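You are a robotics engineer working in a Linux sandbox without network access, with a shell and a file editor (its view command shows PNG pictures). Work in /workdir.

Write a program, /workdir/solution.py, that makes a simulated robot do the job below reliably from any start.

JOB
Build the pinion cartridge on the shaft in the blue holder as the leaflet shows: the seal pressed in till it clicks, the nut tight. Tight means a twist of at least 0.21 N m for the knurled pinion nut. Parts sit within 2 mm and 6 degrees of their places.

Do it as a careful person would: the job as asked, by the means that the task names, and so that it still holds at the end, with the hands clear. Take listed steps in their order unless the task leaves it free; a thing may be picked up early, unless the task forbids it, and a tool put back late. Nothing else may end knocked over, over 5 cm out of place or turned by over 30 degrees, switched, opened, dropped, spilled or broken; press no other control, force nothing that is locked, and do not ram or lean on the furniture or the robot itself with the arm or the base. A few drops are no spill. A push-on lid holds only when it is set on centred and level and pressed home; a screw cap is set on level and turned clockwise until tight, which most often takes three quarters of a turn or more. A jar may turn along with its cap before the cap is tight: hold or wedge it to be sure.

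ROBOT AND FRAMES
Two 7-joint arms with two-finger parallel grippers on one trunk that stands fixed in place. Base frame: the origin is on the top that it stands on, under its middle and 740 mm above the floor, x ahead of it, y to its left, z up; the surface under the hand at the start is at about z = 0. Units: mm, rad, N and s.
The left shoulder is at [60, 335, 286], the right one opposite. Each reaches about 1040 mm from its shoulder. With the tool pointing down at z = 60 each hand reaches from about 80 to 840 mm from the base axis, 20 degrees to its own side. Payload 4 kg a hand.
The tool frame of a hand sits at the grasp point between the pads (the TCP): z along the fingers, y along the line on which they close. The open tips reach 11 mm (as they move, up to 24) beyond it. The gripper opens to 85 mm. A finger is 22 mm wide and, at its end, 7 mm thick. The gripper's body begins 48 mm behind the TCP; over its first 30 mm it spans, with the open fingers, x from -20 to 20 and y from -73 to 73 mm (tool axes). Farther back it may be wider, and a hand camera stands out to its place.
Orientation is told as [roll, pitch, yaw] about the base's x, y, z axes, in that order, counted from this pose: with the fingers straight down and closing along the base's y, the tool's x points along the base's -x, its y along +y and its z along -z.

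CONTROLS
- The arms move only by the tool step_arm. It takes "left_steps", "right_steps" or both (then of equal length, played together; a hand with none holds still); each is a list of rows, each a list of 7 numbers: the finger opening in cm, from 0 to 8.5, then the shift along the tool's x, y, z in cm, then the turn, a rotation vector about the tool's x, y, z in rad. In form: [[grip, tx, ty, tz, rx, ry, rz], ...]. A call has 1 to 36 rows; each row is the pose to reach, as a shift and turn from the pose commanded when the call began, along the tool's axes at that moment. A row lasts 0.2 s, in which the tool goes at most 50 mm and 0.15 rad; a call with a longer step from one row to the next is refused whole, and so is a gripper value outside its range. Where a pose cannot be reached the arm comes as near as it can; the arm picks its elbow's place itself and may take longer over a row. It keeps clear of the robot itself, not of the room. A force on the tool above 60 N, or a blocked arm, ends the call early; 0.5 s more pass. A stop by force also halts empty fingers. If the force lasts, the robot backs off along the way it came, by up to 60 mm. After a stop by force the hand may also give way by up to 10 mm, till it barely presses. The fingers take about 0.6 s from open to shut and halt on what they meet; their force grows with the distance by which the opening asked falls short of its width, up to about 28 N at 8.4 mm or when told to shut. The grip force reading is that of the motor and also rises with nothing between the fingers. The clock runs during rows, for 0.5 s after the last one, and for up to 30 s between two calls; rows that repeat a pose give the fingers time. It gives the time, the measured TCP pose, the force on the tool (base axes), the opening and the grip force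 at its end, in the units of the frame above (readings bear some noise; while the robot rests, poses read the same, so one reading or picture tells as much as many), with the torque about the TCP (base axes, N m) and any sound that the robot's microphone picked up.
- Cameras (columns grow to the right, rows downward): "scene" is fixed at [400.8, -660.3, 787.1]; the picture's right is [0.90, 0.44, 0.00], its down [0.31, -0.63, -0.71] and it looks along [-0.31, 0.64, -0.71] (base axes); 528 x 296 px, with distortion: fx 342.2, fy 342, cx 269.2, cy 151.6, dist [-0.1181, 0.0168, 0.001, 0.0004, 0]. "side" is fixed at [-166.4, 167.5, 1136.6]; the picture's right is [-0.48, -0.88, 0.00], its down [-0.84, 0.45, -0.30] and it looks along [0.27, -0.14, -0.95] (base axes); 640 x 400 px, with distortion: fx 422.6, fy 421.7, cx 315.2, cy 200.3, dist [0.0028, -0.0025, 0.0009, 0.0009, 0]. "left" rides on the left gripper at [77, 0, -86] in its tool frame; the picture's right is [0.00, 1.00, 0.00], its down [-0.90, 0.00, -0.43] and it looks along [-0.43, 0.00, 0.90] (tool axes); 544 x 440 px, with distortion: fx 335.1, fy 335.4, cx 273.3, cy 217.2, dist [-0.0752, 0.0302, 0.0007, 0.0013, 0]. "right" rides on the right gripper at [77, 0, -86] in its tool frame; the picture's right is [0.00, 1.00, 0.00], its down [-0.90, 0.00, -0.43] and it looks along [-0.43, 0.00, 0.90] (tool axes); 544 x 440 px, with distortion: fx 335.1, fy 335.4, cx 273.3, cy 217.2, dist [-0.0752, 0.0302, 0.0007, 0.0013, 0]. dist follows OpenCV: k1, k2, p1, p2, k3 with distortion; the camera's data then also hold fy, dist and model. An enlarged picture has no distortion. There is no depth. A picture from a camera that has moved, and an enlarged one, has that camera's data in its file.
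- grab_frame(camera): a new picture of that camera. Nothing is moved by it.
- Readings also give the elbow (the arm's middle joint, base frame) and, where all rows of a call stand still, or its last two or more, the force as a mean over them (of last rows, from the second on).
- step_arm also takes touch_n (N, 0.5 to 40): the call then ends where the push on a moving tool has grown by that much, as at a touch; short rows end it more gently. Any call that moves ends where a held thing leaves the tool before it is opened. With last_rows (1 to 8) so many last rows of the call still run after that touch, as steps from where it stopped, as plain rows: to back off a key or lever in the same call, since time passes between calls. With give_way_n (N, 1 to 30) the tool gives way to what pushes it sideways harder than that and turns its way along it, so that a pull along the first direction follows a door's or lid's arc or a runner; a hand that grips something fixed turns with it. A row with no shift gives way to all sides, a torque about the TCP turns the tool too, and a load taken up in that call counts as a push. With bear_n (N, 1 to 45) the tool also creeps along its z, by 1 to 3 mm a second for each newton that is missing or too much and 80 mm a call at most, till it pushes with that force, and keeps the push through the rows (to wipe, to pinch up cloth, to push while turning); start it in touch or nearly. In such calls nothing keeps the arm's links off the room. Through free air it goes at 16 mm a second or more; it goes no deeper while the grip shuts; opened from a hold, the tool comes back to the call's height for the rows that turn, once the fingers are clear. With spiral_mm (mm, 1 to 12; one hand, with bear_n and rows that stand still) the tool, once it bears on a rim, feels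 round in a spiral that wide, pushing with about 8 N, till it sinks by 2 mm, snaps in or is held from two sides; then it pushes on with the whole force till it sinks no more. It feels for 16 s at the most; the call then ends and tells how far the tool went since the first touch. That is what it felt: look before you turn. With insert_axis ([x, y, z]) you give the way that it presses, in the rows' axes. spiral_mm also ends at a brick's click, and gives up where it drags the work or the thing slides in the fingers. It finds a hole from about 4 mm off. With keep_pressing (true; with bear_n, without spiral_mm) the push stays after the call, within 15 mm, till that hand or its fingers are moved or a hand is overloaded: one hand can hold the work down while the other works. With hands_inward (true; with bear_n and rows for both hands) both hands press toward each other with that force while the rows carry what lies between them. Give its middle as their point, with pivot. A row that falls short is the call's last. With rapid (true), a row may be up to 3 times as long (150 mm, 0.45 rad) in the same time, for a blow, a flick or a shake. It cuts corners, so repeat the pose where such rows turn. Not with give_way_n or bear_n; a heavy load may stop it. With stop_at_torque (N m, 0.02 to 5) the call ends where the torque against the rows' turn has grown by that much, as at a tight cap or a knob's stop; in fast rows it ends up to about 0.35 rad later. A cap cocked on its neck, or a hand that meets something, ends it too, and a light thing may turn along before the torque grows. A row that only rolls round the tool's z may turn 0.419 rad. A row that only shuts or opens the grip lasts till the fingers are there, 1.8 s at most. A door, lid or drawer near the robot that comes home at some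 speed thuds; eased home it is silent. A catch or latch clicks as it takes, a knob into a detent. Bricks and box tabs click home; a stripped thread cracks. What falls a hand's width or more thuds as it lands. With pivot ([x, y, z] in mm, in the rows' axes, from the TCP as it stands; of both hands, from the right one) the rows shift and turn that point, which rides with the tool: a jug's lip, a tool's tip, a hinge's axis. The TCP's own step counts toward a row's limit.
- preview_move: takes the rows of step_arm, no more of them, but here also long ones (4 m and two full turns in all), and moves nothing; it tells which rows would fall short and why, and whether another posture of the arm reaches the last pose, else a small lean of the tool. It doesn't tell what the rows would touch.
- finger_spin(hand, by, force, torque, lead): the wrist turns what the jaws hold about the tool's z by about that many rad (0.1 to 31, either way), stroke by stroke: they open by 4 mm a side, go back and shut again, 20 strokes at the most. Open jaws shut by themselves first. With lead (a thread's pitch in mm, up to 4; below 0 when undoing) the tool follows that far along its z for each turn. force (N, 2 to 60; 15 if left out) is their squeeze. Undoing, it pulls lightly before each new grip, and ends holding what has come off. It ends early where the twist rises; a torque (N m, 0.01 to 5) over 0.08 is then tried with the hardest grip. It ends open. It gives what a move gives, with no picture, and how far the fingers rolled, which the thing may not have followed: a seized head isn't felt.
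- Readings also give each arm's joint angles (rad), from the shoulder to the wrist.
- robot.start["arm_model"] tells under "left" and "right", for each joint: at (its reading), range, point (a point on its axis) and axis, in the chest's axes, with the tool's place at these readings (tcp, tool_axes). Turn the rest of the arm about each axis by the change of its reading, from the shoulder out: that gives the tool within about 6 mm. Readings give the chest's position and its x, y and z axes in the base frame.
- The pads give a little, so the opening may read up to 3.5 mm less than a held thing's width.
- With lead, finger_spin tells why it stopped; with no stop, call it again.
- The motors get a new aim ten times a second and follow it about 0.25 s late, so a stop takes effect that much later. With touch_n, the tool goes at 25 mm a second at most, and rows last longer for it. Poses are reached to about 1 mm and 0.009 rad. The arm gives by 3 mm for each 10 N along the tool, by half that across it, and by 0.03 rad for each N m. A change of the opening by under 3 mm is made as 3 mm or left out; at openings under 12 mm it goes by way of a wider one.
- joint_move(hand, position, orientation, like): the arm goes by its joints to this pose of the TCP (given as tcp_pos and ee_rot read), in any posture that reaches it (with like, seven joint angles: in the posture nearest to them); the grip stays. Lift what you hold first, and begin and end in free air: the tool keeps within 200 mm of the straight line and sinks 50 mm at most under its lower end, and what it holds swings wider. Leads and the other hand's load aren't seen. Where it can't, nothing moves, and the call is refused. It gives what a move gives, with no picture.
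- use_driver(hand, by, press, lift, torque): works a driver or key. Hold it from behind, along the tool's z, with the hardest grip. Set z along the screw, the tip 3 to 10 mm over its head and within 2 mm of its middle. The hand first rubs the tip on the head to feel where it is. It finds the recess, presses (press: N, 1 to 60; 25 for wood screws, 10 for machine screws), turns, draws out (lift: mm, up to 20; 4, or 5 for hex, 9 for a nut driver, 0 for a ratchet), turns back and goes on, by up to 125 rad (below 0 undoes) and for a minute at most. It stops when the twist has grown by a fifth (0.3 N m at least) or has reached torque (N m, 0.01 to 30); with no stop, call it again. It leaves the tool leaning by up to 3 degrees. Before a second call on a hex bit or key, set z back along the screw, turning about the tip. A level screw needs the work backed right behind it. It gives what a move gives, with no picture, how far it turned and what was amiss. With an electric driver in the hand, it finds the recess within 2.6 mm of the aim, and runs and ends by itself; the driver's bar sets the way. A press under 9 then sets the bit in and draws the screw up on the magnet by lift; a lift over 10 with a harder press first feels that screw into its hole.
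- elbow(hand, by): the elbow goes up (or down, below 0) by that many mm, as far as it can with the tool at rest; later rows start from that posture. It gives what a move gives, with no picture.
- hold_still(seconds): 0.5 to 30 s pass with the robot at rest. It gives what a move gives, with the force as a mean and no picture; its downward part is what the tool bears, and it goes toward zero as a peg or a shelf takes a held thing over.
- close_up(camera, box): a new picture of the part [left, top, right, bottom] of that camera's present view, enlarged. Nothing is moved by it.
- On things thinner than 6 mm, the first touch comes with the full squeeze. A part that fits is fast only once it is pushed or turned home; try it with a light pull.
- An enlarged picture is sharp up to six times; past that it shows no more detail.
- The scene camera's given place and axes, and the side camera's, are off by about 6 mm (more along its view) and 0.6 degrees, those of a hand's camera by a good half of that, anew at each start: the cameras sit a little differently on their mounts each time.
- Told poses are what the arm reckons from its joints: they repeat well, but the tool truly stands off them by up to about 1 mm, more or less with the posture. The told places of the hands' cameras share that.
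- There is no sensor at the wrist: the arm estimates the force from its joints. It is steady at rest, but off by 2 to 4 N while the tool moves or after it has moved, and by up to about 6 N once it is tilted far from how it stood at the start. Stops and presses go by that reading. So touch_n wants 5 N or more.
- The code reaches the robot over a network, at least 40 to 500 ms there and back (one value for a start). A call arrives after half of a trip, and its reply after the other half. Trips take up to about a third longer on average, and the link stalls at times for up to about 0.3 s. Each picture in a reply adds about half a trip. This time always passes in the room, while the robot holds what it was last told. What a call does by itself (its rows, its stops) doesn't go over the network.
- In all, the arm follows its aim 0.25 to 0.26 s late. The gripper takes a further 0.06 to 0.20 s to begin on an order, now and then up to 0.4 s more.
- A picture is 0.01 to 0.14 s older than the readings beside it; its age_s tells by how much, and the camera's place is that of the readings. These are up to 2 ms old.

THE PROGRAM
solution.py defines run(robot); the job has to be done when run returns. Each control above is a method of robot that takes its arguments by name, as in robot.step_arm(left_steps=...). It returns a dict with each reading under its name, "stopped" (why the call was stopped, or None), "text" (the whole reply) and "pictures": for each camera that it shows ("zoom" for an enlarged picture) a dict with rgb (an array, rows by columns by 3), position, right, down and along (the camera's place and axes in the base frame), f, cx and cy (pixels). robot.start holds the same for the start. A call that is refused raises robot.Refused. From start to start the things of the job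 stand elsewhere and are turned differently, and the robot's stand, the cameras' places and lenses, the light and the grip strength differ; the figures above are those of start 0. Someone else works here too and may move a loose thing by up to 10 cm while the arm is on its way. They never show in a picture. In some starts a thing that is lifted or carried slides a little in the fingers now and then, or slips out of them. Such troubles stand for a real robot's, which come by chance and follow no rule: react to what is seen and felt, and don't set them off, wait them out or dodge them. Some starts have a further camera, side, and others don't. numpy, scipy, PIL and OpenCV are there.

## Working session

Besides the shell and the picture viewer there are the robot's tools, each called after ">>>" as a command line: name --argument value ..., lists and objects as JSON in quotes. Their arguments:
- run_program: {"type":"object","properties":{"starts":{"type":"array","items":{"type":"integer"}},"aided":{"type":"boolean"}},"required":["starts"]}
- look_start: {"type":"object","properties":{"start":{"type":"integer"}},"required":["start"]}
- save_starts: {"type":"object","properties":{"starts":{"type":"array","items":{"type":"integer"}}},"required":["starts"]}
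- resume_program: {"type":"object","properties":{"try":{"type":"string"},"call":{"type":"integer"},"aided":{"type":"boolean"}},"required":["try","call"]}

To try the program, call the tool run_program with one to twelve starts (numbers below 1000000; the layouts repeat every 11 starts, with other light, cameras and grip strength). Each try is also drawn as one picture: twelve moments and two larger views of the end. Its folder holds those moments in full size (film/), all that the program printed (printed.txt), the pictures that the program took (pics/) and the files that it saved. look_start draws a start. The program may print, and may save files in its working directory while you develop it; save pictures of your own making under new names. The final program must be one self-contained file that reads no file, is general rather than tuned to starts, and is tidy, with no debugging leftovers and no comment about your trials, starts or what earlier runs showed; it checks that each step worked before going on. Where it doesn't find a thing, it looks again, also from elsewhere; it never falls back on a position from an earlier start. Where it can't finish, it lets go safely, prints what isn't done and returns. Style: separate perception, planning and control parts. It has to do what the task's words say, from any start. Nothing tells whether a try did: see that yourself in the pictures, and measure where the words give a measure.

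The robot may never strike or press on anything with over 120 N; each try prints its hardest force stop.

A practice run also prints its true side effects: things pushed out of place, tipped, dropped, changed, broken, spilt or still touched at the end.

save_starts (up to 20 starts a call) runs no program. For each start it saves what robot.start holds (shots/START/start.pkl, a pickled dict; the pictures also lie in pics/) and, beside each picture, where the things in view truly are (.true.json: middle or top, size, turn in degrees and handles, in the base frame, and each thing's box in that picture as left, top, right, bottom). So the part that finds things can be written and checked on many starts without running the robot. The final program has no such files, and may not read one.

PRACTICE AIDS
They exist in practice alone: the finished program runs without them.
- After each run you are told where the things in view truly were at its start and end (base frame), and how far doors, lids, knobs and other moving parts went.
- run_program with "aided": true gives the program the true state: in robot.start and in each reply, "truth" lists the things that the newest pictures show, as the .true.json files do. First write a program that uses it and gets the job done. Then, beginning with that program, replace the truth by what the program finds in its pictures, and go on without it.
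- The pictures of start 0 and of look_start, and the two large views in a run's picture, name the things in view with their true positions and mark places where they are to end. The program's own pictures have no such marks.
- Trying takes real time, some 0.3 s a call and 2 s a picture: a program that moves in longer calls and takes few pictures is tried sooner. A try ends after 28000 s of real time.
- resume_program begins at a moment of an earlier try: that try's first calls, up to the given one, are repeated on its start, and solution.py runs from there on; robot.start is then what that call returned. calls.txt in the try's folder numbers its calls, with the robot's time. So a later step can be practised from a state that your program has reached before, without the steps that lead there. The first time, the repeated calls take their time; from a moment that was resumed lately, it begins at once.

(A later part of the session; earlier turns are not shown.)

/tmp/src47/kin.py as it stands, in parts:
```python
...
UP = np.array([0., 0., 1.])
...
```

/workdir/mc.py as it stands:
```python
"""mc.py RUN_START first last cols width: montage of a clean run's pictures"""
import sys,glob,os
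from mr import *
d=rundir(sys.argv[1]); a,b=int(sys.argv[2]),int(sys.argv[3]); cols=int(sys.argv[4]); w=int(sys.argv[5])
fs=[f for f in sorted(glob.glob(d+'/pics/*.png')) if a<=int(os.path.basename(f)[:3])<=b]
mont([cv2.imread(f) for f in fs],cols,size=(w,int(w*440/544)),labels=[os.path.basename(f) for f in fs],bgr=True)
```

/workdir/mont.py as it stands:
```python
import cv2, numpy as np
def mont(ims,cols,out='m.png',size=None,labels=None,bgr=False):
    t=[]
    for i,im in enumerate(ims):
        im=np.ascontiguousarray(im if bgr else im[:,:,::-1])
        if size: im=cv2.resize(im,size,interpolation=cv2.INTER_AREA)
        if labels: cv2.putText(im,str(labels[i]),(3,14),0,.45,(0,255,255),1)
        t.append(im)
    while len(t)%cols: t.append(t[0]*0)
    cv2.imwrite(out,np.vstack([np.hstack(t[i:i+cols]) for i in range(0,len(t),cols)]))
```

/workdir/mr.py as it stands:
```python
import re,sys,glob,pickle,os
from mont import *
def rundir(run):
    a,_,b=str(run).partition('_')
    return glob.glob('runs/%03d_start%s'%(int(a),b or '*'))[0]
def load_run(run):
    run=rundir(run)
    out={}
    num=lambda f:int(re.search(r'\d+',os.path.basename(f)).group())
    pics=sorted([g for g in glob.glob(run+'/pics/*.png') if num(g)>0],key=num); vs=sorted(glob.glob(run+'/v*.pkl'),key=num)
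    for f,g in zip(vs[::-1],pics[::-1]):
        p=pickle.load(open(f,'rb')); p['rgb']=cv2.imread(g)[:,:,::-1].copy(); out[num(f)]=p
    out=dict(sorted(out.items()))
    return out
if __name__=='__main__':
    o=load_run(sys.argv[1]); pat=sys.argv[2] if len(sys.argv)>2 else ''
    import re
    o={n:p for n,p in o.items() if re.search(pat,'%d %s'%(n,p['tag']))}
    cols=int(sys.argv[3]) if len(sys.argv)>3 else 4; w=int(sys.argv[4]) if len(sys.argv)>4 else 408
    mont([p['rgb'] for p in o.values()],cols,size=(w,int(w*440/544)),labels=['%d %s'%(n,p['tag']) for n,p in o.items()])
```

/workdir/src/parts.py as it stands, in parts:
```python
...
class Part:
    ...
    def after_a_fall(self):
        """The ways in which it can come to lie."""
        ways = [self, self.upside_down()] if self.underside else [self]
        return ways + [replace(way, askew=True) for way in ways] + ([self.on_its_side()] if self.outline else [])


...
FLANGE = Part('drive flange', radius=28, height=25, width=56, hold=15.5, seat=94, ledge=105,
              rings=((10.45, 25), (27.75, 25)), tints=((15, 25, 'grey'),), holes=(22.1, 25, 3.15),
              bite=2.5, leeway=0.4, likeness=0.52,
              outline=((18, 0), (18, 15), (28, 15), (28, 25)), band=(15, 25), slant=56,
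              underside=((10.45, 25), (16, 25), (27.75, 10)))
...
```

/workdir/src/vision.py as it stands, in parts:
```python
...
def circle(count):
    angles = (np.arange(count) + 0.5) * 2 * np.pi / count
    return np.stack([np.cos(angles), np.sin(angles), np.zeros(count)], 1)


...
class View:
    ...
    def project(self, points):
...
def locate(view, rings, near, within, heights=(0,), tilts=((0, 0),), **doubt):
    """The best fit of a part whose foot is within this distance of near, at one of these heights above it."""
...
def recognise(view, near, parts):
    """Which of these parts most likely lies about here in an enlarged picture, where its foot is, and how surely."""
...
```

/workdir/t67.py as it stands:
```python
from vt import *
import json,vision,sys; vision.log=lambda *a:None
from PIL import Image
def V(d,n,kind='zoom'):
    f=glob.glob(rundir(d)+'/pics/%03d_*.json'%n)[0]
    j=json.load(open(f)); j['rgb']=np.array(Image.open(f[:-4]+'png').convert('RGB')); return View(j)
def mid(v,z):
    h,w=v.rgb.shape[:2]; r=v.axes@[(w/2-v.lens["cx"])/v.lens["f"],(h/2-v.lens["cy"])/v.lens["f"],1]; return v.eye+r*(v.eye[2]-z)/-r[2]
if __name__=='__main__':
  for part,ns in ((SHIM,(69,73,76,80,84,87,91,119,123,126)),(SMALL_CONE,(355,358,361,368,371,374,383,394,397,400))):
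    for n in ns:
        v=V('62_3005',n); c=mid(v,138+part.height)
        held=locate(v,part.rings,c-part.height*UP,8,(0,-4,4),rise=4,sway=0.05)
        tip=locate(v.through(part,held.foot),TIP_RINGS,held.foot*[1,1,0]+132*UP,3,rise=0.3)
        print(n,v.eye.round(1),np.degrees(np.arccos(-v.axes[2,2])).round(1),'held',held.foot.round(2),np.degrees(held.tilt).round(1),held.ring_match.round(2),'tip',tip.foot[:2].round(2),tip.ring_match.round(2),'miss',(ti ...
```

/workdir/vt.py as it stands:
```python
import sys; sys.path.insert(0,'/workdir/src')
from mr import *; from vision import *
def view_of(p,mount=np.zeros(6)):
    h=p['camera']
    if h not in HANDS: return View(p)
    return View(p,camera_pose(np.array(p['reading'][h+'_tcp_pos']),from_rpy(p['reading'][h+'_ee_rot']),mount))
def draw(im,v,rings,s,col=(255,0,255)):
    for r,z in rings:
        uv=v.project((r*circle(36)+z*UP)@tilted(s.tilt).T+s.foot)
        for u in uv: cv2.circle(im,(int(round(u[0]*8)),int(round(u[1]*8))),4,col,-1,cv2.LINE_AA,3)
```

>>> run_program --starts '[4001,4002,4003,4004,4005,4006,4007,4008,4009,4010,4011,4012]'

```text
start 4001: the program ran to its end; ended at 922 s after 438 calls; force stops 0; side effects: none; picture: runs/066_start4001/film.png
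truly, at the start (base frame, mm): brass depth shim middle [294.0, -203.0, 16.0], turned 86.0 degrees; large bearing cone middle [284.0, 15.0, 8.0], turned 93.0 degrees; large bearing cup middle [185.0, -135.0, 7.0], turned 78.0 degrees; black spacer sleeve middle [277.0, -264.0, 11.0], turned 100.0 degrees; red bearing cage middle [20.0, -148.0, 30.0], turned 107.0 degrees; small bearing cup middle [113.0, 160.0, 6.0], turned 115.0 degrees; small bearing cone middle [181.0, 285.0, 8.0], turned 121.0 degrees; black oil slinger middle [298.0, -142.0, 16.0], turned 86.0 degrees; splined drive flange middle [14.0, 99.0, 13.0], turned 56.0 degrees; pinion washer middle [302.0, -84.0, 17.0], turned 86.0 degrees; green oil seal middle [231.0, 89.0, 6.0], turned 88.0 degrees; knurled pinion nut middle [315.0, 205.0, 8.0], turned 98.0 degrees; shim board middle [298.0, -142.0, 8.0], turned 86.0 degrees; pinion shaft middle [120.0, 30.0, 70.0], turned 90.0 degrees
truly, at the end (base frame, mm): brass depth shim middle [120.0, 30.0, 39.0], turned 50.0 degrees; large bearing cone middle [120.0, 30.0, 47.0], turned 68.0 degrees; large bearing cup middle [121.0, 30.0, 49.0], turned 48.0 degrees; black spacer sleeve middle [120.0, 30.0, 66.0], turned 48.0 degrees; red bearing cage middle [121.0, 30.0, 74.0], turned 78.0 degrees; small bearing cup middle [120.0, 30.0, 83.0], turned 145.0 degrees; small bearing cone middle [120.0, 30.0, 85.0], turned 140.0 degrees; black oil slinger middle [120.0, 30.0, 93.0], turned 49.0 degrees; splined drive flange middle [120.0, 30.0, 106.0], turned 20.0 degrees; pinion washer middle [120.0, 30.0, 120.0], turned 95.0 degrees; green oil seal middle [121.0, 30.0, 101.0], turned 79.0 degrees; knurled pinion nut middle [120.0, 30.0, 129.0], turned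 -28.0 degrees; pinion shaft middle [120.0, 30.0, 70.0], turned 84.0 degrees; shim board middle [298.0, -142.0, 8.0], turned 86.0 degrees; pinion leaflet middle [-204.0, 22.0, 133.0], turned 94.0 degrees
The cartridge is built.

start 4002: the program ran to its end; ended at 973 s after 479 calls; force stops 0; side effects: none; picture: runs/066_start4002/film.png
truly, at the start (base frame, mm): brass depth shim middle [266.0, -231.0, 16.0], turned 76.0 degrees; large bearing cone middle [169.0, -152.0, 8.0], turned 120.0 degrees; large bearing cup middle [31.0, -109.0, 7.0], turned 89.0 degrees; black spacer sleeve middle [170.0, -234.0, 11.0], turned 68.0 degrees; red bearing cage middle [26.0, -227.0, 30.0], turned 92.0 degrees; small bearing cup middle [235.0, 0.0, 6.0], turned 102.0 degrees; small bearing cone middle [55.0, 201.0, 8.0], turned 99.0 degrees; black oil slinger middle [281.0, -171.0, 16.0], turned 76.0 degrees; splined drive flange middle [13.0, 117.0, 13.0], turned 118.0 degrees; pinion washer middle [294.0, -114.0, 17.0], turned 76.0 degrees; green oil seal middle [254.0, 167.0, 6.0], turned 104.0 degrees; knurled pinion nut middle [175.0, 161.0, 8.0], turned 93.0 degrees; shim board middle [281.0, -171.0, 8.0], turned 76.0 degrees
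truly, at the end (base frame, mm): brass depth shim middle [120.0, -20.0, 39.0], turned 32.0 degrees; large bearing cone middle [120.0, -20.0, 47.0], turned 99.0 degrees; large bearing cup middle [120.0, -20.0, 49.0], turned 89.0 degrees; black spacer sleeve middle [120.0, -20.0, 66.0], turned 43.0 degrees; red bearing cage middle [120.0, -20.0, 73.0], turned 20.0 degrees; small bearing cup middle [120.0, -21.0, 83.0], turned 16.0 degrees; small bearing cone middle [120.0, -20.0, 85.0], turned 150.0 degrees; black oil slinger middle [120.0, -20.0, 93.0], turned 35.0 degrees; splined drive flange middle [120.0, -20.0, 106.0], turned 79.0 degrees; pinion washer middle [120.0, -20.0, 120.0], turned 77.0 degrees; green oil seal middle [120.0, -20.0, 101.0], turned 114.0 degrees; knurled pinion nut middle [120.0, -20.0, 129.0], turned -82.0 degrees; pinion shaft middle [120.0, -20.0, 70.0], turned 82.0 degrees; shim board middle [281.0, -171.0, 8.0], turned 76.0 degrees; pinion leaflet middle [-179.0, -46.0, 133.0], turned 89.0 degrees; bolt bin middle [450.0, 705.0, 420.0], turned 0.0 degrees
Trying to fit the small bearing cup: the small bearing cup slipped out of the fingers.
Trying to fit the small bearing cup: it is no longer where it was.
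The cartridge is built.

start 4003: the program ran to its end; ended at 1174 s after 510 calls; force stops 0; side effects: none; picture: runs/066_start4003/film.png
truly, at the start (base frame, mm): brass depth shim middle [319.0, -270.0, 16.0], turned 73.0 degrees; large bearing cone middle [190.0, -173.0, 8.0], turned 84.0 degrees; large bearing cup middle [225.0, -259.0, 7.0], turned 89.0 degrees; black spacer sleeve middle [316.0, -349.0, 11.0], turned 84.0 degrees; red bearing cage middle [43.0, -132.0, 30.0], turned 74.0 degrees; small bearing cup middle [171.0, 142.0, 6.0], turned 92.0 degrees; small bearing cone middle [85.0, 226.0, 8.0], turned 60.0 degrees; black oil slinger middle [336.0, -211.0, 16.0], turned 73.0 degrees; splined drive flange middle [21.0, 126.0, 13.0], turned 103.0 degrees; pinion washer middle [353.0, -155.0, 17.0], turned 73.0 degrees; green oil seal middle [341.0, 76.0, 6.0], turned 108.0 degrees; knurled pinion nut middle [271.0, 236.0, 8.0], turned 65.0 degrees; shim board middle [336.0, -211.0, 8.0], turned 73.0 degrees; pinion shaft middle [170.0, -20.0, 70.0], turned 90.0 degrees
truly, at the end (base frame, mm): brass depth shim middle [170.0, -20.0, 39.0], turned 124.0 degrees; large bearing cone middle [171.0, -20.0, 47.0], turned 105.0 degrees; large bearing cup middle [171.0, -20.0, 49.0], turned 124.0 degrees; black spacer sleeve middle [171.0, -20.0, 66.0], turned 149.0 degrees; red bearing cage middle [171.0, -20.0, 74.0], turned 89.0 degrees; small bearing cup middle [171.0, -20.0, 84.0], turned 44.0 degrees; small bearing cone middle [171.0, -20.0, 85.0], turned -19.0 degrees; black oil slinger middle [171.0, -20.0, 93.0], turned 84.0 degrees; splined drive flange middle [65.0, 204.0, 13.0], turned -128.0 degrees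; pinion washer middle [353.0, -155.0, 17.0], turned 73.0 degrees; green oil seal middle [171.0, -20.0, 102.0], turned 90.0 degrees; knurled pinion nut middle [271.0, 236.0, 8.0], turned 65.0 degrees; pinion shaft middle [170.0, -20.0, 70.0], turned 89.0 degrees; pinion leaflet middle [-170.0, -41.0, 133.0], turned 86.0 degrees; bolt bin middle [500.0, 705.0, 420.0], turned 0.0 degrees; washer bin middle [700.0, 705.0, 420.0], turned 0.0 degrees
Trying to fit the bearing cage: the bearing cage slipped out of the fingers.
Trying to fit the drive flange: the drive flange slipped out of the fingers.
Trying to fit the drive flange: no hand can get round it.
Trying to fit the drive flange: it is no longer where it was.
Trying to fit the drive flange: it is no longer where it was.
Trying to fit the drive flange: it is no longer where it was.
Trying to fit the drive flange: it is no longer where it was.
Trying to fit the drive flange: it is no longer where it was.
Trying to fit the drive flange: the fingers closed to 38 mm, which is not its width.
Trying to fit the drive flange: it is no longer where it was.
Trying to fit the drive flange: it is no longer where it was.
Trying to fit the drive flange: it is no longer where it was.
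Trying to fit the drive flange: it is no longer where it was.
Not done: fit the drive flange, fit the washer, fit the nut, tighten the nut.

start 4004: the program ran to its end; ended at 936 s after 454 calls; force stops 0; side effects: none; picture: runs/066_start4004/film.png
truly, at the start (base frame, mm): brass depth shim middle [57.0, 237.0, 16.0], turned -101.0 degrees; large bearing cone middle [201.0, 56.0, 8.0], turned -56.0 degrees; large bearing cup middle [142.0, 145.0, 7.0], turned -68.0 degrees; black spacer sleeve middle [163.0, 240.0, 11.0], turned -126.0 degrees; red bearing cage middle [319.0, 92.0, 30.0], turned -87.0 degrees; small bearing cup middle [164.0, -121.0, 6.0], turned -93.0 degrees; small bearing cone middle [151.0, -262.0, 8.0], turned -102.0 degrees; black oil slinger middle [45.0, 176.0, 16.0], turned -101.0 degrees; splined drive flange middle [255.0, -227.0, 13.0], turned -62.0 degrees; pinion washer middle [33.0, 119.0, 17.0], turned -101.0 degrees; green oil seal middle [90.0, -81.0, 6.0], turned -75.0 degrees; knurled pinion nut middle [158.0, -329.0, 8.0], turned -62.0 degrees; pinion leaflet middle [514.0, -67.0, 133.0], turned -84.0 degrees; white tray middle [305.0, 585.0, 13.0], turned -90.0 degrees; pinion shaft middle [180.0, -30.0, 70.0], turned -90.0 degrees; shim board middle [45.0, 176.0, 8.0], turned -101.0 degrees
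truly, at the end (base frame, mm): brass depth shim middle [180.0, -30.0, 39.0], turned -109.0 degrees; large bearing cone middle [180.0, -30.0, 47.0], turned -124.0 degrees; large bearing cup middle [180.0, -30.0, 49.0], turned -87.0 degrees; black spacer sleeve middle [180.0, -30.0, 66.0], turned 155.0 degrees; red bearing cage middle [180.0, -30.0, 74.0], turned -98.0 degrees; small bearing cup middle [180.0, -30.0, 83.0], turned -141.0 degrees; small bearing cone middle [180.0, -30.0, 85.0], turned -131.0 degrees; black oil slinger middle [180.0, -30.0, 93.0], turned -144.0 degrees; splined drive flange middle [180.0, -30.0, 106.0], turned -40.0 degrees; pinion washer middle [180.0, -30.0, 120.0], turned -105.0 degrees; green oil seal middle [180.0, -30.0, 101.0], turned -83.0 degrees; knurled pinion nut middle [180.0, -30.0, 129.0], turned 99.0 degrees; pinion shaft middle [180.0, -30.0, 70.0], turned -96.0 degrees; white tray middle [305.0, 585.0, 13.0], turned -90.0 degrees; shim board middle [45.0, 176.0, 8.0], turned -101.0 degrees; pinion leaflet middle [514.0, -67.0, 133.0], turned -84.0 degrees
Trying to fit the large bearing cone: it is no longer where it was.
The cartridge is built.

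start 4005: the program ran to its end; ended at 1076 s after 554 calls; force stops 0; side effects: none; picture: runs/066_start4005/film.png
truly, at the start (base frame, mm): brass depth shim middle [33.0, -110.0, 16.0], turned -75.0 degrees; large bearing cone middle [146.0, -348.0, 8.0], turned -88.0 degrees; large bearing cup middle [232.0, -185.0, 7.0], turned -84.0 degrees; black spacer sleeve middle [232.0, -91.0, 11.0], turned -122.0 degrees; red bearing cage middle [251.0, -283.0, 30.0], turned -67.0 degrees; small bearing cup middle [211.0, -522.0, 6.0], turned -83.0 degrees; small bearing cone middle [124.0, -670.0, 8.0], turned -90.0 degrees; black oil slinger middle [49.0, -170.0, 16.0], turned -75.0 degrees; splined drive flange middle [266.0, -608.0, 13.0], turned -117.0 degrees; pinion washer middle [64.0, -226.0, 17.0], turned -75.0 degrees; green oil seal middle [57.0, -519.0, 6.0], turned -118.0 degrees; knurled pinion nut middle [4.0, -652.0, 8.0], turned -91.0 degrees; pinion leaflet middle [506.0, -463.0, 133.0], turned -83.0 degrees; pinion shaft middle [180.0, -430.0, 70.0], turned -90.0 degrees
truly, at the end (base frame, mm): brass depth shim middle [180.0, -430.0, 39.0], turned -22.0 degrees; large bearing cone middle [180.0, -430.0, 47.0], turned -147.0 degrees; large bearing cup middle [180.0, -430.0, 49.0], turned -86.0 degrees; black spacer sleeve middle [180.0, -430.0, 66.0], turned -84.0 degrees; red bearing cage middle [180.0, -430.0, 74.0], turned -42.0 degrees; small bearing cup middle [180.0, -430.0, 83.0], turned -65.0 degrees; small bearing cone middle [180.0, -430.0, 85.0], turned -144.0 degrees; black oil slinger middle [180.0, -430.0, 93.0], turned -27.0 degrees; splined drive flange middle [180.0, -430.0, 106.0], turned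 137.0 degrees; pinion washer middle [180.0, -430.0, 120.0], turned -118.0 degrees; green oil seal middle [180.0, -430.0, 101.0], turned -128.0 degrees; knurled pinion nut middle [180.0, -430.0, 129.0], turned 76.0 degrees; pinion shaft middle [180.0, -430.0, 70.0], turned -99.0 degrees; pinion leaflet middle [506.0, -463.0, 133.0], turned -83.0 degrees; shim board middle [49.0, -170.0, 8.0], turned -75.0 degrees
Trying to fit the washer: the washer slipped out of the fingers.
The cartridge is built.

start 4006: the program ran to its end; ended at 1048 s after 520 calls; force stops 0; side effects: none; picture: runs/066_start4006/film.png
truly, at the start (base frame, mm): brass depth shim middle [223.0, -292.0, 16.0], turned 81.0 degrees; large bearing cone middle [250.0, -22.0, 8.0], turned 69.0 degrees; large bearing cup middle [138.0, -144.0, 7.0], turned 74.0 degrees; black spacer sleeve middle [52.0, -219.0, 11.0], turned 116.0 degrees; red bearing cage middle [-5.0, -131.0, 30.0], turned 99.0 degrees; small bearing cup middle [113.0, 74.0, 6.0], turned 93.0 degrees; small bearing cone middle [163.0, 234.0, 8.0], turned 112.0 degrees; black oil slinger middle [233.0, -230.0, 16.0], turned 81.0 degrees; splined drive flange middle [-16.0, 129.0, 13.0], turned 100.0 degrees; pinion washer middle [241.0, -173.0, 17.0], turned 81.0 degrees; green oil seal middle [222.0, 143.0, 6.0], turned 98.0 degrees; knurled pinion nut middle [315.0, 121.0, 8.0], turned 66.0 degrees; shim board middle [233.0, -230.0, 8.0], turned 81.0 degrees
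truly, at the end (base frame, mm): brass depth shim middle [119.0, -20.0, 39.0], turned 33.0 degrees; large bearing cone middle [120.0, -20.0, 47.0], turned 41.0 degrees; large bearing cup middle [120.0, -21.0, 49.0], turned 66.0 degrees; black spacer sleeve middle [120.0, -20.0, 66.0], turned 107.0 degrees; red bearing cage middle [120.0, -21.0, 74.0], turned 79.0 degrees; small bearing cup middle [120.0, -20.0, 83.0], turned 78.0 degrees; small bearing cone middle [120.0, -20.0, 85.0], turned 147.0 degrees; black oil slinger middle [120.0, -20.0, 93.0], turned 49.0 degrees; splined drive flange middle [120.0, -20.0, 106.0], turned 80.0 degrees; pinion washer middle [120.0, -20.0, 120.0], turned 48.0 degrees; green oil seal middle [120.0, -21.0, 101.0], turned 99.0 degrees; knurled pinion nut middle [120.0, -20.0, 129.0], turned -107.0 degrees; pinion shaft middle [120.0, -20.0, 70.0], turned 84.0 degrees; shim board middle [233.0, -230.0, 8.0], turned 81.0 degrees; pinion leaflet middle [-196.0, 39.0, 133.0], turned 83.0 degrees; bolt bin middle [450.0, 705.0, 420.0], turned 0.0 degrees
Trying to fit the bearing cage: it does not sit in the fingers as it should.
Trying to fit the nut: the nut slipped out of the fingers.
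The cartridge is built.

start 4007: the program ran to its end; ended at 1291 s after 530 calls; force stops 0; side effects: none; picture: runs/066_start4007/film.png
truly, at the start (base frame, mm): brass depth shim middle [315.0, -193.0, 16.0], turned 83.0 degrees; large bearing cone middle [323.0, 5.0, 8.0], turned 78.0 degrees; large bearing cup middle [90.0, -76.0, 7.0], turned 118.0 degrees; black spacer sleeve middle [147.0, -293.0, 11.0], turned 117.0 degrees; red bearing cage middle [101.0, -188.0, 30.0], turned 96.0 degrees; small bearing cup middle [202.0, 110.0, 6.0], turned 106.0 degrees; small bearing cone middle [124.0, 195.0, 8.0], turned 96.0 degrees; black oil slinger middle [323.0, -131.0, 16.0], turned 83.0 degrees; splined drive flange middle [9.0, 193.0, 13.0], turned 113.0 degrees; pinion washer middle [330.0, -74.0, 17.0], turned 83.0 degrees; green oil seal middle [285.0, 208.0, 6.0], turned 95.0 degrees; knurled pinion nut middle [283.0, 274.0, 8.0], turned 104.0 degrees; shim board middle [323.0, -131.0, 8.0], turned 83.0 degrees; pinion shaft middle [170.0, 30.0, 70.0], turned 90.0 degrees
truly, at the end (base frame, mm): brass depth shim middle [170.0, 30.0, 39.0], turned 53.0 degrees; large bearing cone middle [170.0, 30.0, 47.0], turned 60.0 degrees; large bearing cup middle [170.0, 30.0, 49.0], turned 114.0 degrees; black spacer sleeve middle [170.0, 30.0, 66.0], turned 85.0 degrees; red bearing cage middle [170.0, 30.0, 74.0], turned 80.0 degrees; small bearing cup middle [170.0, 30.0, 83.0], turned 128.0 degrees; small bearing cone middle [170.0, 30.0, 85.0], turned 39.0 degrees; black oil slinger middle [170.0, 29.0, 93.0], turned 46.0 degrees; splined drive flange middle [170.0, 30.0, 106.0], turned 79.0 degrees; pinion washer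 middle [170.0, 30.0, 120.0], turned 114.0 degrees; green oil seal middle [170.0, 30.0, 101.0], turned 93.0 degrees; knurled pinion nut middle [170.0, 30.0, 129.0], turned -143.0 degrees; pinion shaft middle [170.0, 30.0, 70.0], turned 83.0 degrees; shim board middle [323.0, -131.0, 8.0], turned 83.0 degrees; pinion leaflet middle [-159.0, -25.0, 133.0], turned 89.0 degrees
Trying to fit the large bearing cone: the large bearing cone slipped out of the fingers.
Trying to fit the large bearing cone: the large bearing cone slipped out of the fingers.
Trying to fit the large bearing cone: the large bearing cone slipped out of the fingers.
Trying to fit the large bearing cone: the large bearing cone slipped out of the fingers.
Trying to fit the small bearing cone: the small bearing cone slipped out of the fingers.
The cartridge is built.

start 4008: the program ran to its end; ended at 1218 s after 544 calls; force stops 0; side effects: none; picture: runs/066_start4008/film.png
truly, at the start (base frame, mm): brass depth shim middle [57.0, -105.0, 16.0], turned -88.0 degrees; large bearing cone middle [140.0, -233.0, 8.0], turned -102.0 degrees; large bearing cup middle [246.0, -100.0, 7.0], turned -108.0 degrees; black spacer sleeve middle [271.0, 12.0, 11.0], turned -52.0 degrees; red bearing cage middle [241.0, -213.0, 30.0], turned -89.0 degrees; small bearing cup middle [246.0, -427.0, 6.0], turned -59.0 degrees; small bearing cone middle [140.0, -547.0, 8.0], turned -82.0 degrees; black oil slinger middle [59.0, -167.0, 16.0], turned -88.0 degrees; splined drive flange middle [228.0, -523.0, 13.0], turned -82.0 degrees; pinion washer middle [61.0, -225.0, 17.0], turned -88.0 degrees; green oil seal middle [62.0, -436.0, 6.0], turned -59.0 degrees; knurled pinion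 nut middle [11.0, -598.0, 8.0], turned -126.0 degrees; pinion leaflet middle [458.0, -408.0, 133.0], turned -77.0 degrees
truly, at the end (base frame, mm): large bearing cone middle [180.0, -330.0, 47.0], turned -177.0 degrees; large bearing cup middle [180.0, -330.0, 49.0], turned -102.0 degrees; black spacer sleeve middle [180.0, -330.0, 66.0], turned -76.0 degrees; red bearing cage middle [180.0, -330.0, 74.0], turned -176.0 degrees; small bearing cup middle [180.0, -330.0, 83.0], turned -100.0 degrees; small bearing cone middle [180.0, -330.0, 85.0], turned -125.0 degrees; black oil slinger middle [180.0, -330.0, 93.0], turned -63.0 degrees; splined drive flange middle [180.0, -330.0, 106.0], turned -161.0 degrees; pinion washer middle [180.0, -330.0, 120.0], turned -74.0 degrees; green oil seal middle [180.0, -330.0, 101.0], turned 29.0 degrees; knurled pinion nut middle [180.0, -330.0, 129.0], turned 101.0 degrees; pinion shaft middle [180.0, -330.0, 70.0], turned -97.0 degrees; shim board middle [59.0, -167.0, 8.0], turned -88.0 degrees; pinion leaflet middle [458.0, -408.0, 133.0], turned -77.0 degrees
Trying to fit the bearing cage: the bearing cage slipped out of the fingers.
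Trying to fit the oil seal: the oil seal slipped out of the fingers.
The cartridge is built.

start 4009: the program ran to its end; ended at 1001 s after 489 calls; force stops 0; side effects: none; picture: runs/066_start4009/film.png
truly, at the start (base frame, mm): brass depth shim middle [246.0, -166.0, 16.0], turned 101.0 degrees; large bearing cone middle [261.0, 38.0, 8.0], turned 51.0 degrees; large bearing cup middle [21.0, -220.0, 7.0], turned 99.0 degrees; black spacer sleeve middle [185.0, -234.0, 11.0], turned 84.0 degrees; red bearing cage middle [-6.0, -107.0, 30.0], turned 86.0 degrees; small bearing cup middle [164.0, 153.0, 6.0], turned 103.0 degrees; small bearing cone middle [170.0, 279.0, 8.0], turned 115.0 degrees; black oil slinger middle [234.0, -106.0, 16.0], turned 101.0 degrees; splined drive flange middle [47.0, 208.0, 13.0], turned 121.0 degrees; pinion washer middle [224.0, -49.0, 17.0], turned 101.0 degrees; green oil seal middle [270.0, 138.0, 6.0], turned 110.0 degrees; knurled pinion nut middle [263.0, 318.0, 8.0], turned 83.0 degrees; pinion shaft middle [120.0, 30.0, 70.0], turned 90.0 degrees; shim board middle [234.0, -106.0, 8.0], turned 101.0 degrees
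truly, at the end (base frame, mm): brass depth shim middle [120.0, 30.0, 39.0], turned 46.0 degrees; large bearing cone middle [120.0, 30.0, 47.0], turned 11.0 degrees; large bearing cup middle [120.0, 30.0, 49.0], turned 56.0 degrees; black spacer sleeve middle [120.0, 30.0, 66.0], turned 31.0 degrees; red bearing cage middle [120.0, 30.0, 73.0], turned 113.0 degrees; small bearing cup middle [120.0, 30.0, 83.0], turned 92.0 degrees; small bearing cone middle [120.0, 30.0, 85.0], turned 115.0 degrees; black oil slinger middle [120.0, 30.0, 93.0], turned 54.0 degrees; splined drive flange middle [120.0, 30.0, 106.0], turned 137.0 degrees; pinion washer middle [120.0, 30.0, 120.0], turned 82.0 degrees; green oil seal middle [120.0, 30.0, 101.0], turned 97.0 degrees; knurled pinion nut middle [120.0, 30.0, 129.0], turned -60.0 degrees; pinion shaft middle [120.0, 30.0, 70.0], turned 81.0 degrees; shim board middle [234.0, -106.0, 8.0], turned 101.0 degrees; pinion leaflet middle [-216.0, -23.0, 133.0], turned 92.0 degrees
Trying to fit the large bearing cone: the large bearing cone slipped out of the fingers.
Trying to fit the large bearing cone: the large bearing cone slipped out of the fingers.
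The cartridge is built.

start 4010: the program ran to its end; ended at 1094 s after 437 calls; force stops 0; side effects: none; picture: runs/066_start4010/film.png
truly, at the start (base frame, mm): brass depth shim middle [274.0, -258.0, 16.0], turned 82.0 degrees; large bearing cone middle [175.0, -83.0, 8.0], turned 83.0 degrees; large bearing cup middle [193.0, -181.0, 7.0], turned 99.0 degrees; black spacer sleeve middle [12.0, -257.0, 11.0], turned 80.0 degrees; red bearing cage middle [58.0, -151.0, 30.0], turned 73.0 degrees; small bearing cup middle [236.0, 33.0, 6.0], turned 104.0 degrees; small bearing cone middle [165.0, 270.0, 8.0], turned 104.0 degrees; black oil slinger middle [283.0, -196.0, 16.0], turned 82.0 degrees; splined drive flange middle [75.0, 185.0, 13.0], turned 90.0 degrees; pinion washer middle [291.0, -139.0, 17.0], turned 82.0 degrees; green oil seal middle [188.0, 194.0, 6.0], turned 86.0 degrees; knurled pinion nut middle [152.0, 333.0, 8.0], turned 86.0 degrees; shim board middle [283.0, -196.0, 8.0], turned 82.0 degrees
truly, at the end (base frame, mm): brass depth shim middle [120.0, 30.0, 39.0], turned 50.0 degrees; large bearing cone middle [120.0, 30.0, 47.0], turned 75.0 degrees; large bearing cup middle [120.0, 30.0, 49.0], turned 79.0 degrees; black spacer sleeve middle [120.0, 30.0, 66.0], turned 18.0 degrees; red bearing cage middle [120.0, 30.0, 74.0], turned 82.0 degrees; small bearing cup middle [120.0, 30.0, 83.0], turned 80.0 degrees; small bearing cone middle [120.0, 30.0, 85.0], turned 138.0 degrees; black oil slinger middle [120.0, 31.0, 93.0], turned 35.0 degrees; splined drive flange middle [120.0, 30.0, 106.0], turned 141.0 degrees; pinion washer middle [120.0, 30.0, 120.0], turned 106.0 degrees; green oil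 seal middle [120.0, 30.0, 101.0], turned 98.0 degrees; knurled pinion nut middle [120.0, 30.0, 129.0], turned -57.0 degrees; pinion shaft middle [120.0, 30.0, 70.0], turned 85.0 degrees; pinion leaflet middle [-209.0, -33.0, 133.0], turned 96.0 degrees; shim board middle [283.0, -196.0, 8.0], turned 82.0 degrees
Trying to fit the large bearing cup: it is no longer where it was.
The cartridge is built.

start 4011: the program ran to its end; ended at 952 s after 441 calls; force stops 0; side effects: none; picture: runs/066_start4011/film.png
truly, at the start (base frame, mm): brass depth shim middle [341.0, -322.0, 16.0], turned 87.0 degrees; large bearing cone middle [269.0, -73.0, 8.0], turned 72.0 degrees; large bearing cup middle [169.0, -187.0, 7.0], turned 71.0 degrees; black spacer sleeve middle [198.0, -349.0, 11.0], turned 126.0 degrees; red bearing cage middle [56.0, -189.0, 30.0], turned 70.0 degrees; small bearing cup middle [154.0, 67.0, 6.0], turned 63.0 degrees; small bearing cone middle [75.0, 228.0, 8.0], turned 95.0 degrees; black oil slinger middle [345.0, -260.0, 16.0], turned 87.0 degrees; splined drive flange middle [40.0, 129.0, 13.0], turned 77.0 degrees; pinion washer middle [349.0, -202.0, 17.0], turned 87.0 degrees; green oil seal middle [273.0, 104.0, 6.0], turned 109.0 degrees; knurled pinion nut middle [198.0, 291.0, 8.0], turned 92.0 degrees; shim board middle [345.0, -260.0, 8.0], turned 87.0 degrees; pinion shaft middle [170.0, -20.0, 70.0], turned 90.0 degrees
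truly, at the end (base frame, mm): brass depth shim middle [170.0, -20.0, 39.0], turned -174.0 degrees; large bearing cone middle [170.0, -20.0, 47.0], turned 82.0 degrees; large bearing cup middle [170.0, -20.0, 49.0], turned 117.0 degrees; black spacer sleeve middle [170.0, -20.0, 66.0], turned 102.0 degrees; red bearing cage middle [170.0, -21.0, 74.0], turned 82.0 degrees; small bearing cup middle [170.0, -20.0, 83.0], turned 87.0 degrees; small bearing cone middle [170.0, -20.0, 85.0], turned 101.0 degrees; black oil slinger middle [170.0, -20.0, 93.0], turned 123.0 degrees; splined drive flange middle [170.0, -20.0, 106.0], turned 80.0 degrees; pinion washer middle [170.0, -20.0, 120.0], turned 99.0 degrees; green oil seal middle [170.0, -21.0, 101.0], turned 84.0 degrees; knurled pinion nut middle [170.0, -20.0, 129.0], turned -42.0 degrees; pinion shaft middle [170.0, -20.0, 70.0], turned 84.0 degrees; pinion leaflet middle [-174.0, -31.0, 133.0], turned 92.0 degrees; shim board middle [345.0, -260.0, 8.0], turned 87.0 degrees
The cartridge is built.

start 4012: the program ran to its end; ended at 1051 s after 475 calls; force stops 0; side effects: none; picture: runs/066_start4012/film.png
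truly, at the start (base frame, mm): brass depth shim middle [294.0, -203.0, 16.0], turned 86.0 degrees; large bearing cone middle [284.0, 15.0, 8.0], turned 93.0 degrees; large bearing cup middle [185.0, -135.0, 7.0], turned 78.0 degrees; black spacer sleeve middle [277.0, -264.0, 11.0], turned 100.0 degrees; red bearing cage middle [20.0, -148.0, 30.0], turned 107.0 degrees; small bearing cup middle [113.0, 160.0, 6.0], turned 115.0 degrees; small bearing cone middle [181.0, 285.0, 8.0], turned 121.0 degrees; black oil slinger middle [298.0, -142.0, 16.0], turned 86.0 degrees; splined drive flange middle [14.0, 99.0, 13.0], turned 56.0 degrees; pinion washer middle [302.0, -84.0, 17.0], turned 86.0 degrees; green oil seal middle [231.0, 89.0, 6.0], turned 88.0 degrees; knurled pinion nut middle [315.0, 205.0, 8.0], turned 98.0 degrees; shim board middle [298.0, -142.0, 8.0], turned 86.0 degrees
truly, at the end (base frame, mm): brass depth shim middle [120.0, 30.0, 39.0], turned 47.0 degrees; large bearing cone middle [120.0, 30.0, 47.0], turned 86.0 degrees; large bearing cup middle [120.0, 30.0, 49.0], turned 52.0 degrees; black spacer sleeve middle [120.0, 30.0, 66.0], turned 44.0 degrees; red bearing cage middle [120.0, 30.0, 74.0], turned 79.0 degrees; small bearing cup middle [120.0, 30.0, 83.0], turned 148.0 degrees; small bearing cone middle [120.0, 30.0, 85.0], turned 104.0 degrees; black oil slinger middle [120.0, 30.0, 93.0], turned 85.0 degrees; splined drive flange middle [120.0, 30.0, 106.0], turned 17.0 degrees; pinion washer middle [120.0, 30.0, 120.0], turned 96.0 degrees; green oil seal middle [120.0, 30.0, 101.0], turned 96.0 degrees; knurled pinion nut middle [120.0, 30.0, 129.0], turned -32.0 degrees; pinion shaft middle [120.0, 30.0, 70.0], turned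 82.0 degrees; shim board middle [298.0, -142.0, 8.0], turned 86.0 degrees; pinion leaflet middle [-204.0, 22.0, 133.0], turned 94.0 degrees
Trying to fit the large bearing cone: the large bearing cone slipped out of the fingers.
Trying to fit the small bearing cone: the small bearing cone slipped out of the fingers.
The cartridge is built.
```

```bash
cd /workdir; ls runs/066_start4003/pics | grep png | tail -75 | tr '\n' ' '; python3 - <<'EOF'
import glob,os
fs=sorted(glob.glob('runs/066_start4003/pics/*.png')); print(len(fs))
EOF
python3 mc.py 66_4003 405 520 7 260
```

```text
276_zoom.png 279_zoom.png 282_zoom.png 287_zoom.png 291_zoom.png 299_zoom.png 303_zoom.png 310_zoom.png 318_zoom.png 322_zoom.png 330_zoom.png 334_zoom.png 337_zoom.png 344_zoom.png 350_zoom.png 354_zoom.png 362_zoom.png 365_zoom.png 368_zoom.png 374_zoom.png 388_zoom.png 392_zoom.png 402_right.png 403_zoom.png 407_right.png 408_zoom.png 409_zoom.png 412_right.png 413_zoom.png 417_right.png 418_zoom.png 419_zoom.png 423_right.png 424_zoom.png 428_right.png 429_zoom.png 434_zoom.png 439_zoom.png 445_right.png 446_zoom.png 450_zoom.png 455_right.png 456_zoom.png 461_zoom.png 466_right.png 467_zoom.png 471_zoom.png 476_right.png 477_zoom.png 479_zoom.png 482_right.png 483_zoom.png 484_zoom.png 487_right.png 491_right.png 492_zoom.png 496_zoom.png 501_right.png 502_zoom.png 507_zoom.png 518_right.png 519_zoom.png 524_zoom.png 530_right.png 531_zoom.png 532_zoom.png 535_right.png 536_zoom.png 540_zoom.png 547_right.png 548_zoom.png 552_zoom.png 557_right.png 558_zoom.png 563_zoom.png 137
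```

View /workdir/m.png

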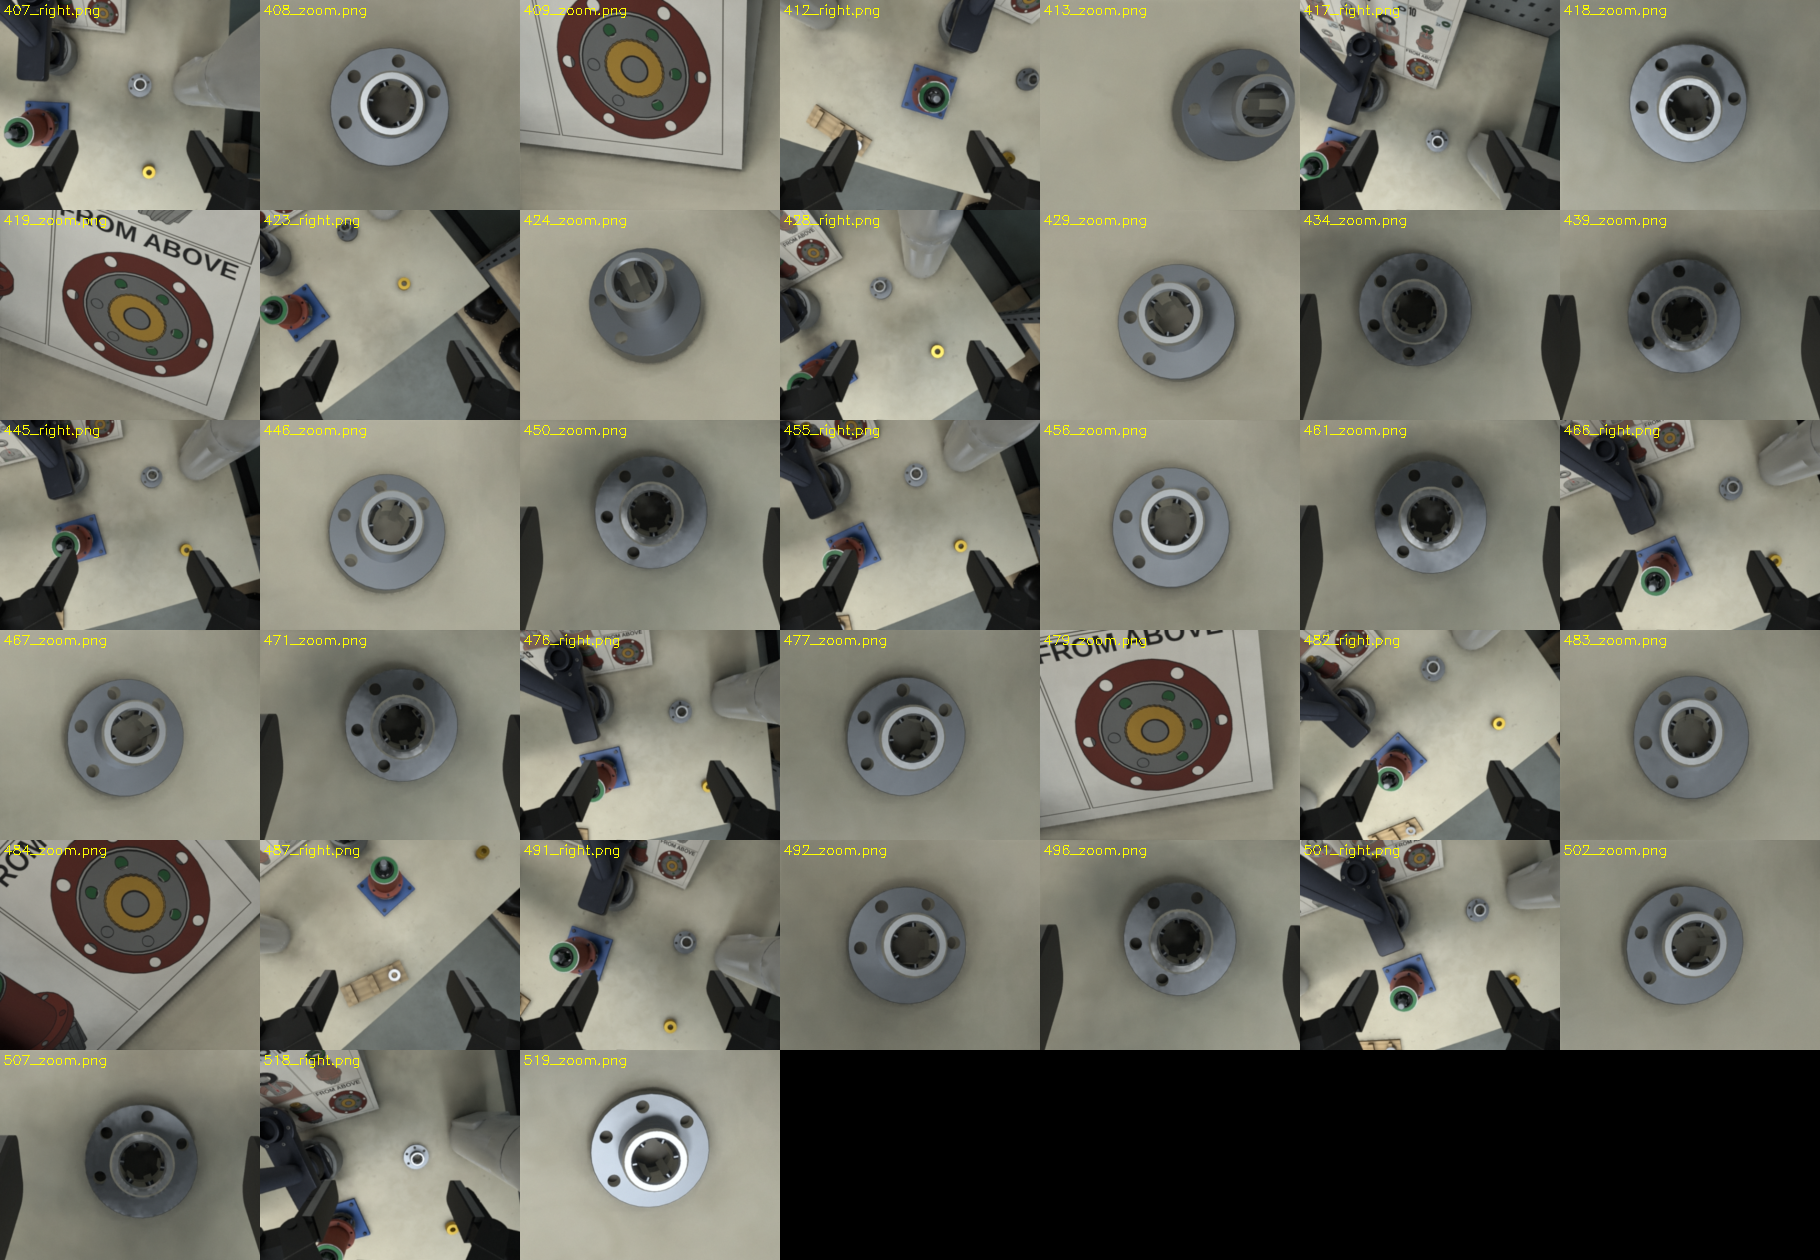

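```bash
cd /workdir && cat > t70.py <<'EOF'
from t67 import *
ways=FLANGE.after_a_fall()
print([(w.turn,w.askew) for w in ways])
ims=[]
for n in (403,408,418,424,429,434,439,446,450,456,461,467,471,477,496,507,519,524):
    v=V('66_4003',n); c=np.array([65.,204,0]); o=[]
    for w in ways:
        p,f,s=recognise(v,c,[w]); o.append('%.2f(z%.0f)'%(s,f[2]))
    fit=locate(v,ways[1].rings,c,12,(0,),rise=6)
    print(n,v.eye.round(0),*o,fit.foot.round(1),fit.ring_match.round(2))
    if n in (408,418,424,434,507,519):
        im=v.rgb.astype(np.uint8).copy(); k=2; im=cv2.resize(im,None,fx=k,fy=k,interpolation=cv2.INTER_CUBIC)
        for r,z in ways[1].rings:
            for p in v.project(fit.foot+r*circle(24)+z*UP): cv2.circle(im,tuple(((p+.5)*k).astype(int)),2,(255,0,0),-1)
        m=((v.project(fit.foot+12*UP)+.5)*k).astype(int); ims.append(im[max(m[1]-300,0):m[1]+300,max(m[0]-300,0):m[0]+300])
from mr import mont
mont(ims,3,size=(600,600))
EOF
python3 t70.py
```

```text
[(0.0, False), (112, False), (0.0, True), (112, True), (75, False)]
403 [111. 166. 366.] 0.13(z3) 0.25(z-2) 0.40(z13) 0.38(z2) 0.54(z0) [ 64.4 205.9  -1.8] [0.46 0.24 0.77]
408 [101. 186. 387.] 0.43(z6) 0.25(z-6) 0.35(z10) 0.08(z-1) 0.51(z0) [ 63.3 205.9  -5.9] [0.19 0.4  0.96]
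418 [  6. 169. 410.] 0.06(z5) 0.18(z-3) 0.37(z16) 0.12(z-1) 0.50(z0) [ 62.9 204.9  -3.4] [0.52 0.04 0.74]
424 [330. 153. 407.] 0.12(z-1) 0.24(z-1) -0.38(z10) 0.00(z4) 0.52(z0) [ 65.6 207.1  -1.2] [0.85 0.14 0.42]
429 [183. 219. 400.] 0.05(z4) 0.21(z-3) -0.29(z15) 0.05(z1) 0.70(z0) [ 64.6 206.1  -2.9] [0.43 0.07 0.85]
434 [ 62. 223. 246.] 0.15(z-6) 0.27(z-5) 0.03(z6) 0.03(z2) 0.56(z0) [ 66.  204.5  -4.8] [0.8  0.03 0.76]
439 [ 44. 212. 247.] 0.12(z1) 0.12(z-2) 0.10(z4) 0.03(z1) 0.49(z0) [ 64.8 205.6  -1.7] [0.5  0.02 0.53]
446 [164. 120. 419.] 0.11(z3) 0.24(z-2) -0.00(z8) 0.05(z3) 0.65(z0) [ 64.7 206.4  -2. ] [0.55 0.07 0.82]
450 [ 54. 214. 247.] 0.05(z1) 0.21(z-6) 0.02(z6) -0.03(z4) 0.45(z0) [ 65.7 205.1  -6.4] [0.79 0.02 0.64]
456 [126. 164. 404.] 0.10(z4) 0.24(z-2) 0.39(z16) 0.05(z4) 0.57(z0) [ 65.5 206.6  -2. ] [0.47 0.22 0.73]
461 [ 49. 212. 247.] 0.05(z2) 0.10(z-3) 0.02(z9) -0.00(z3) 0.41(z0) [ 65.9 205.5  -2.6] [0.55 0.21 0.27]
467 [ 78.  94. 391.] 0.10(z2) 0.26(z-3) -0.01(z9) -0.06(z5) 0.66(z0) [ 65.3 206.3  -2.9] [0.54 0.09 0.89]
471 [ 49. 212. 247.] 0.06(z1) 0.22(z-6) 0.01(z5) 0.05(z1) 0.46(z0) [ 65.7 204.9  -6. ] [0.73 0.01 0.72]
477 [ 40. 138. 400.] 0.41(z-5) 0.18(z-2) 0.37(z15) -0.02(z8) 0.50(z0) [ 64.5 205.4  -1.6] [0.42 0.06 0.76]
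496 [ 48. 214. 247.] 0.07(z1) 0.20(z-3) 0.01(z5) -0.02(z3) 0.44(z0) [ 65.8 205.1  -3. ] [0.64 0.02 0.67]
507 [ 40. 198. 247.] 0.12(z1) 0.30(z-3) 0.09(z4) 0.09(z-1) 0.51(z0) [ 64.4 205.1  -3.3] [0.77 0.02 0.83]
519 [-39. 182. 346.] 0.02(z2) 0.15(z-4) -0.25(z10) 0.05(z3) 0.66(z0) [ 64.6 205.3  -3.6] [0.45 0.02 0.73]
524 [ 59. 223. 247.] 0.08(z2) 0.19(z-1) 0.02(z12) 0.03(z1) 0.48(z0) [ 65.6 203.6  -1. ] [0.53 0.06 0.66]
```

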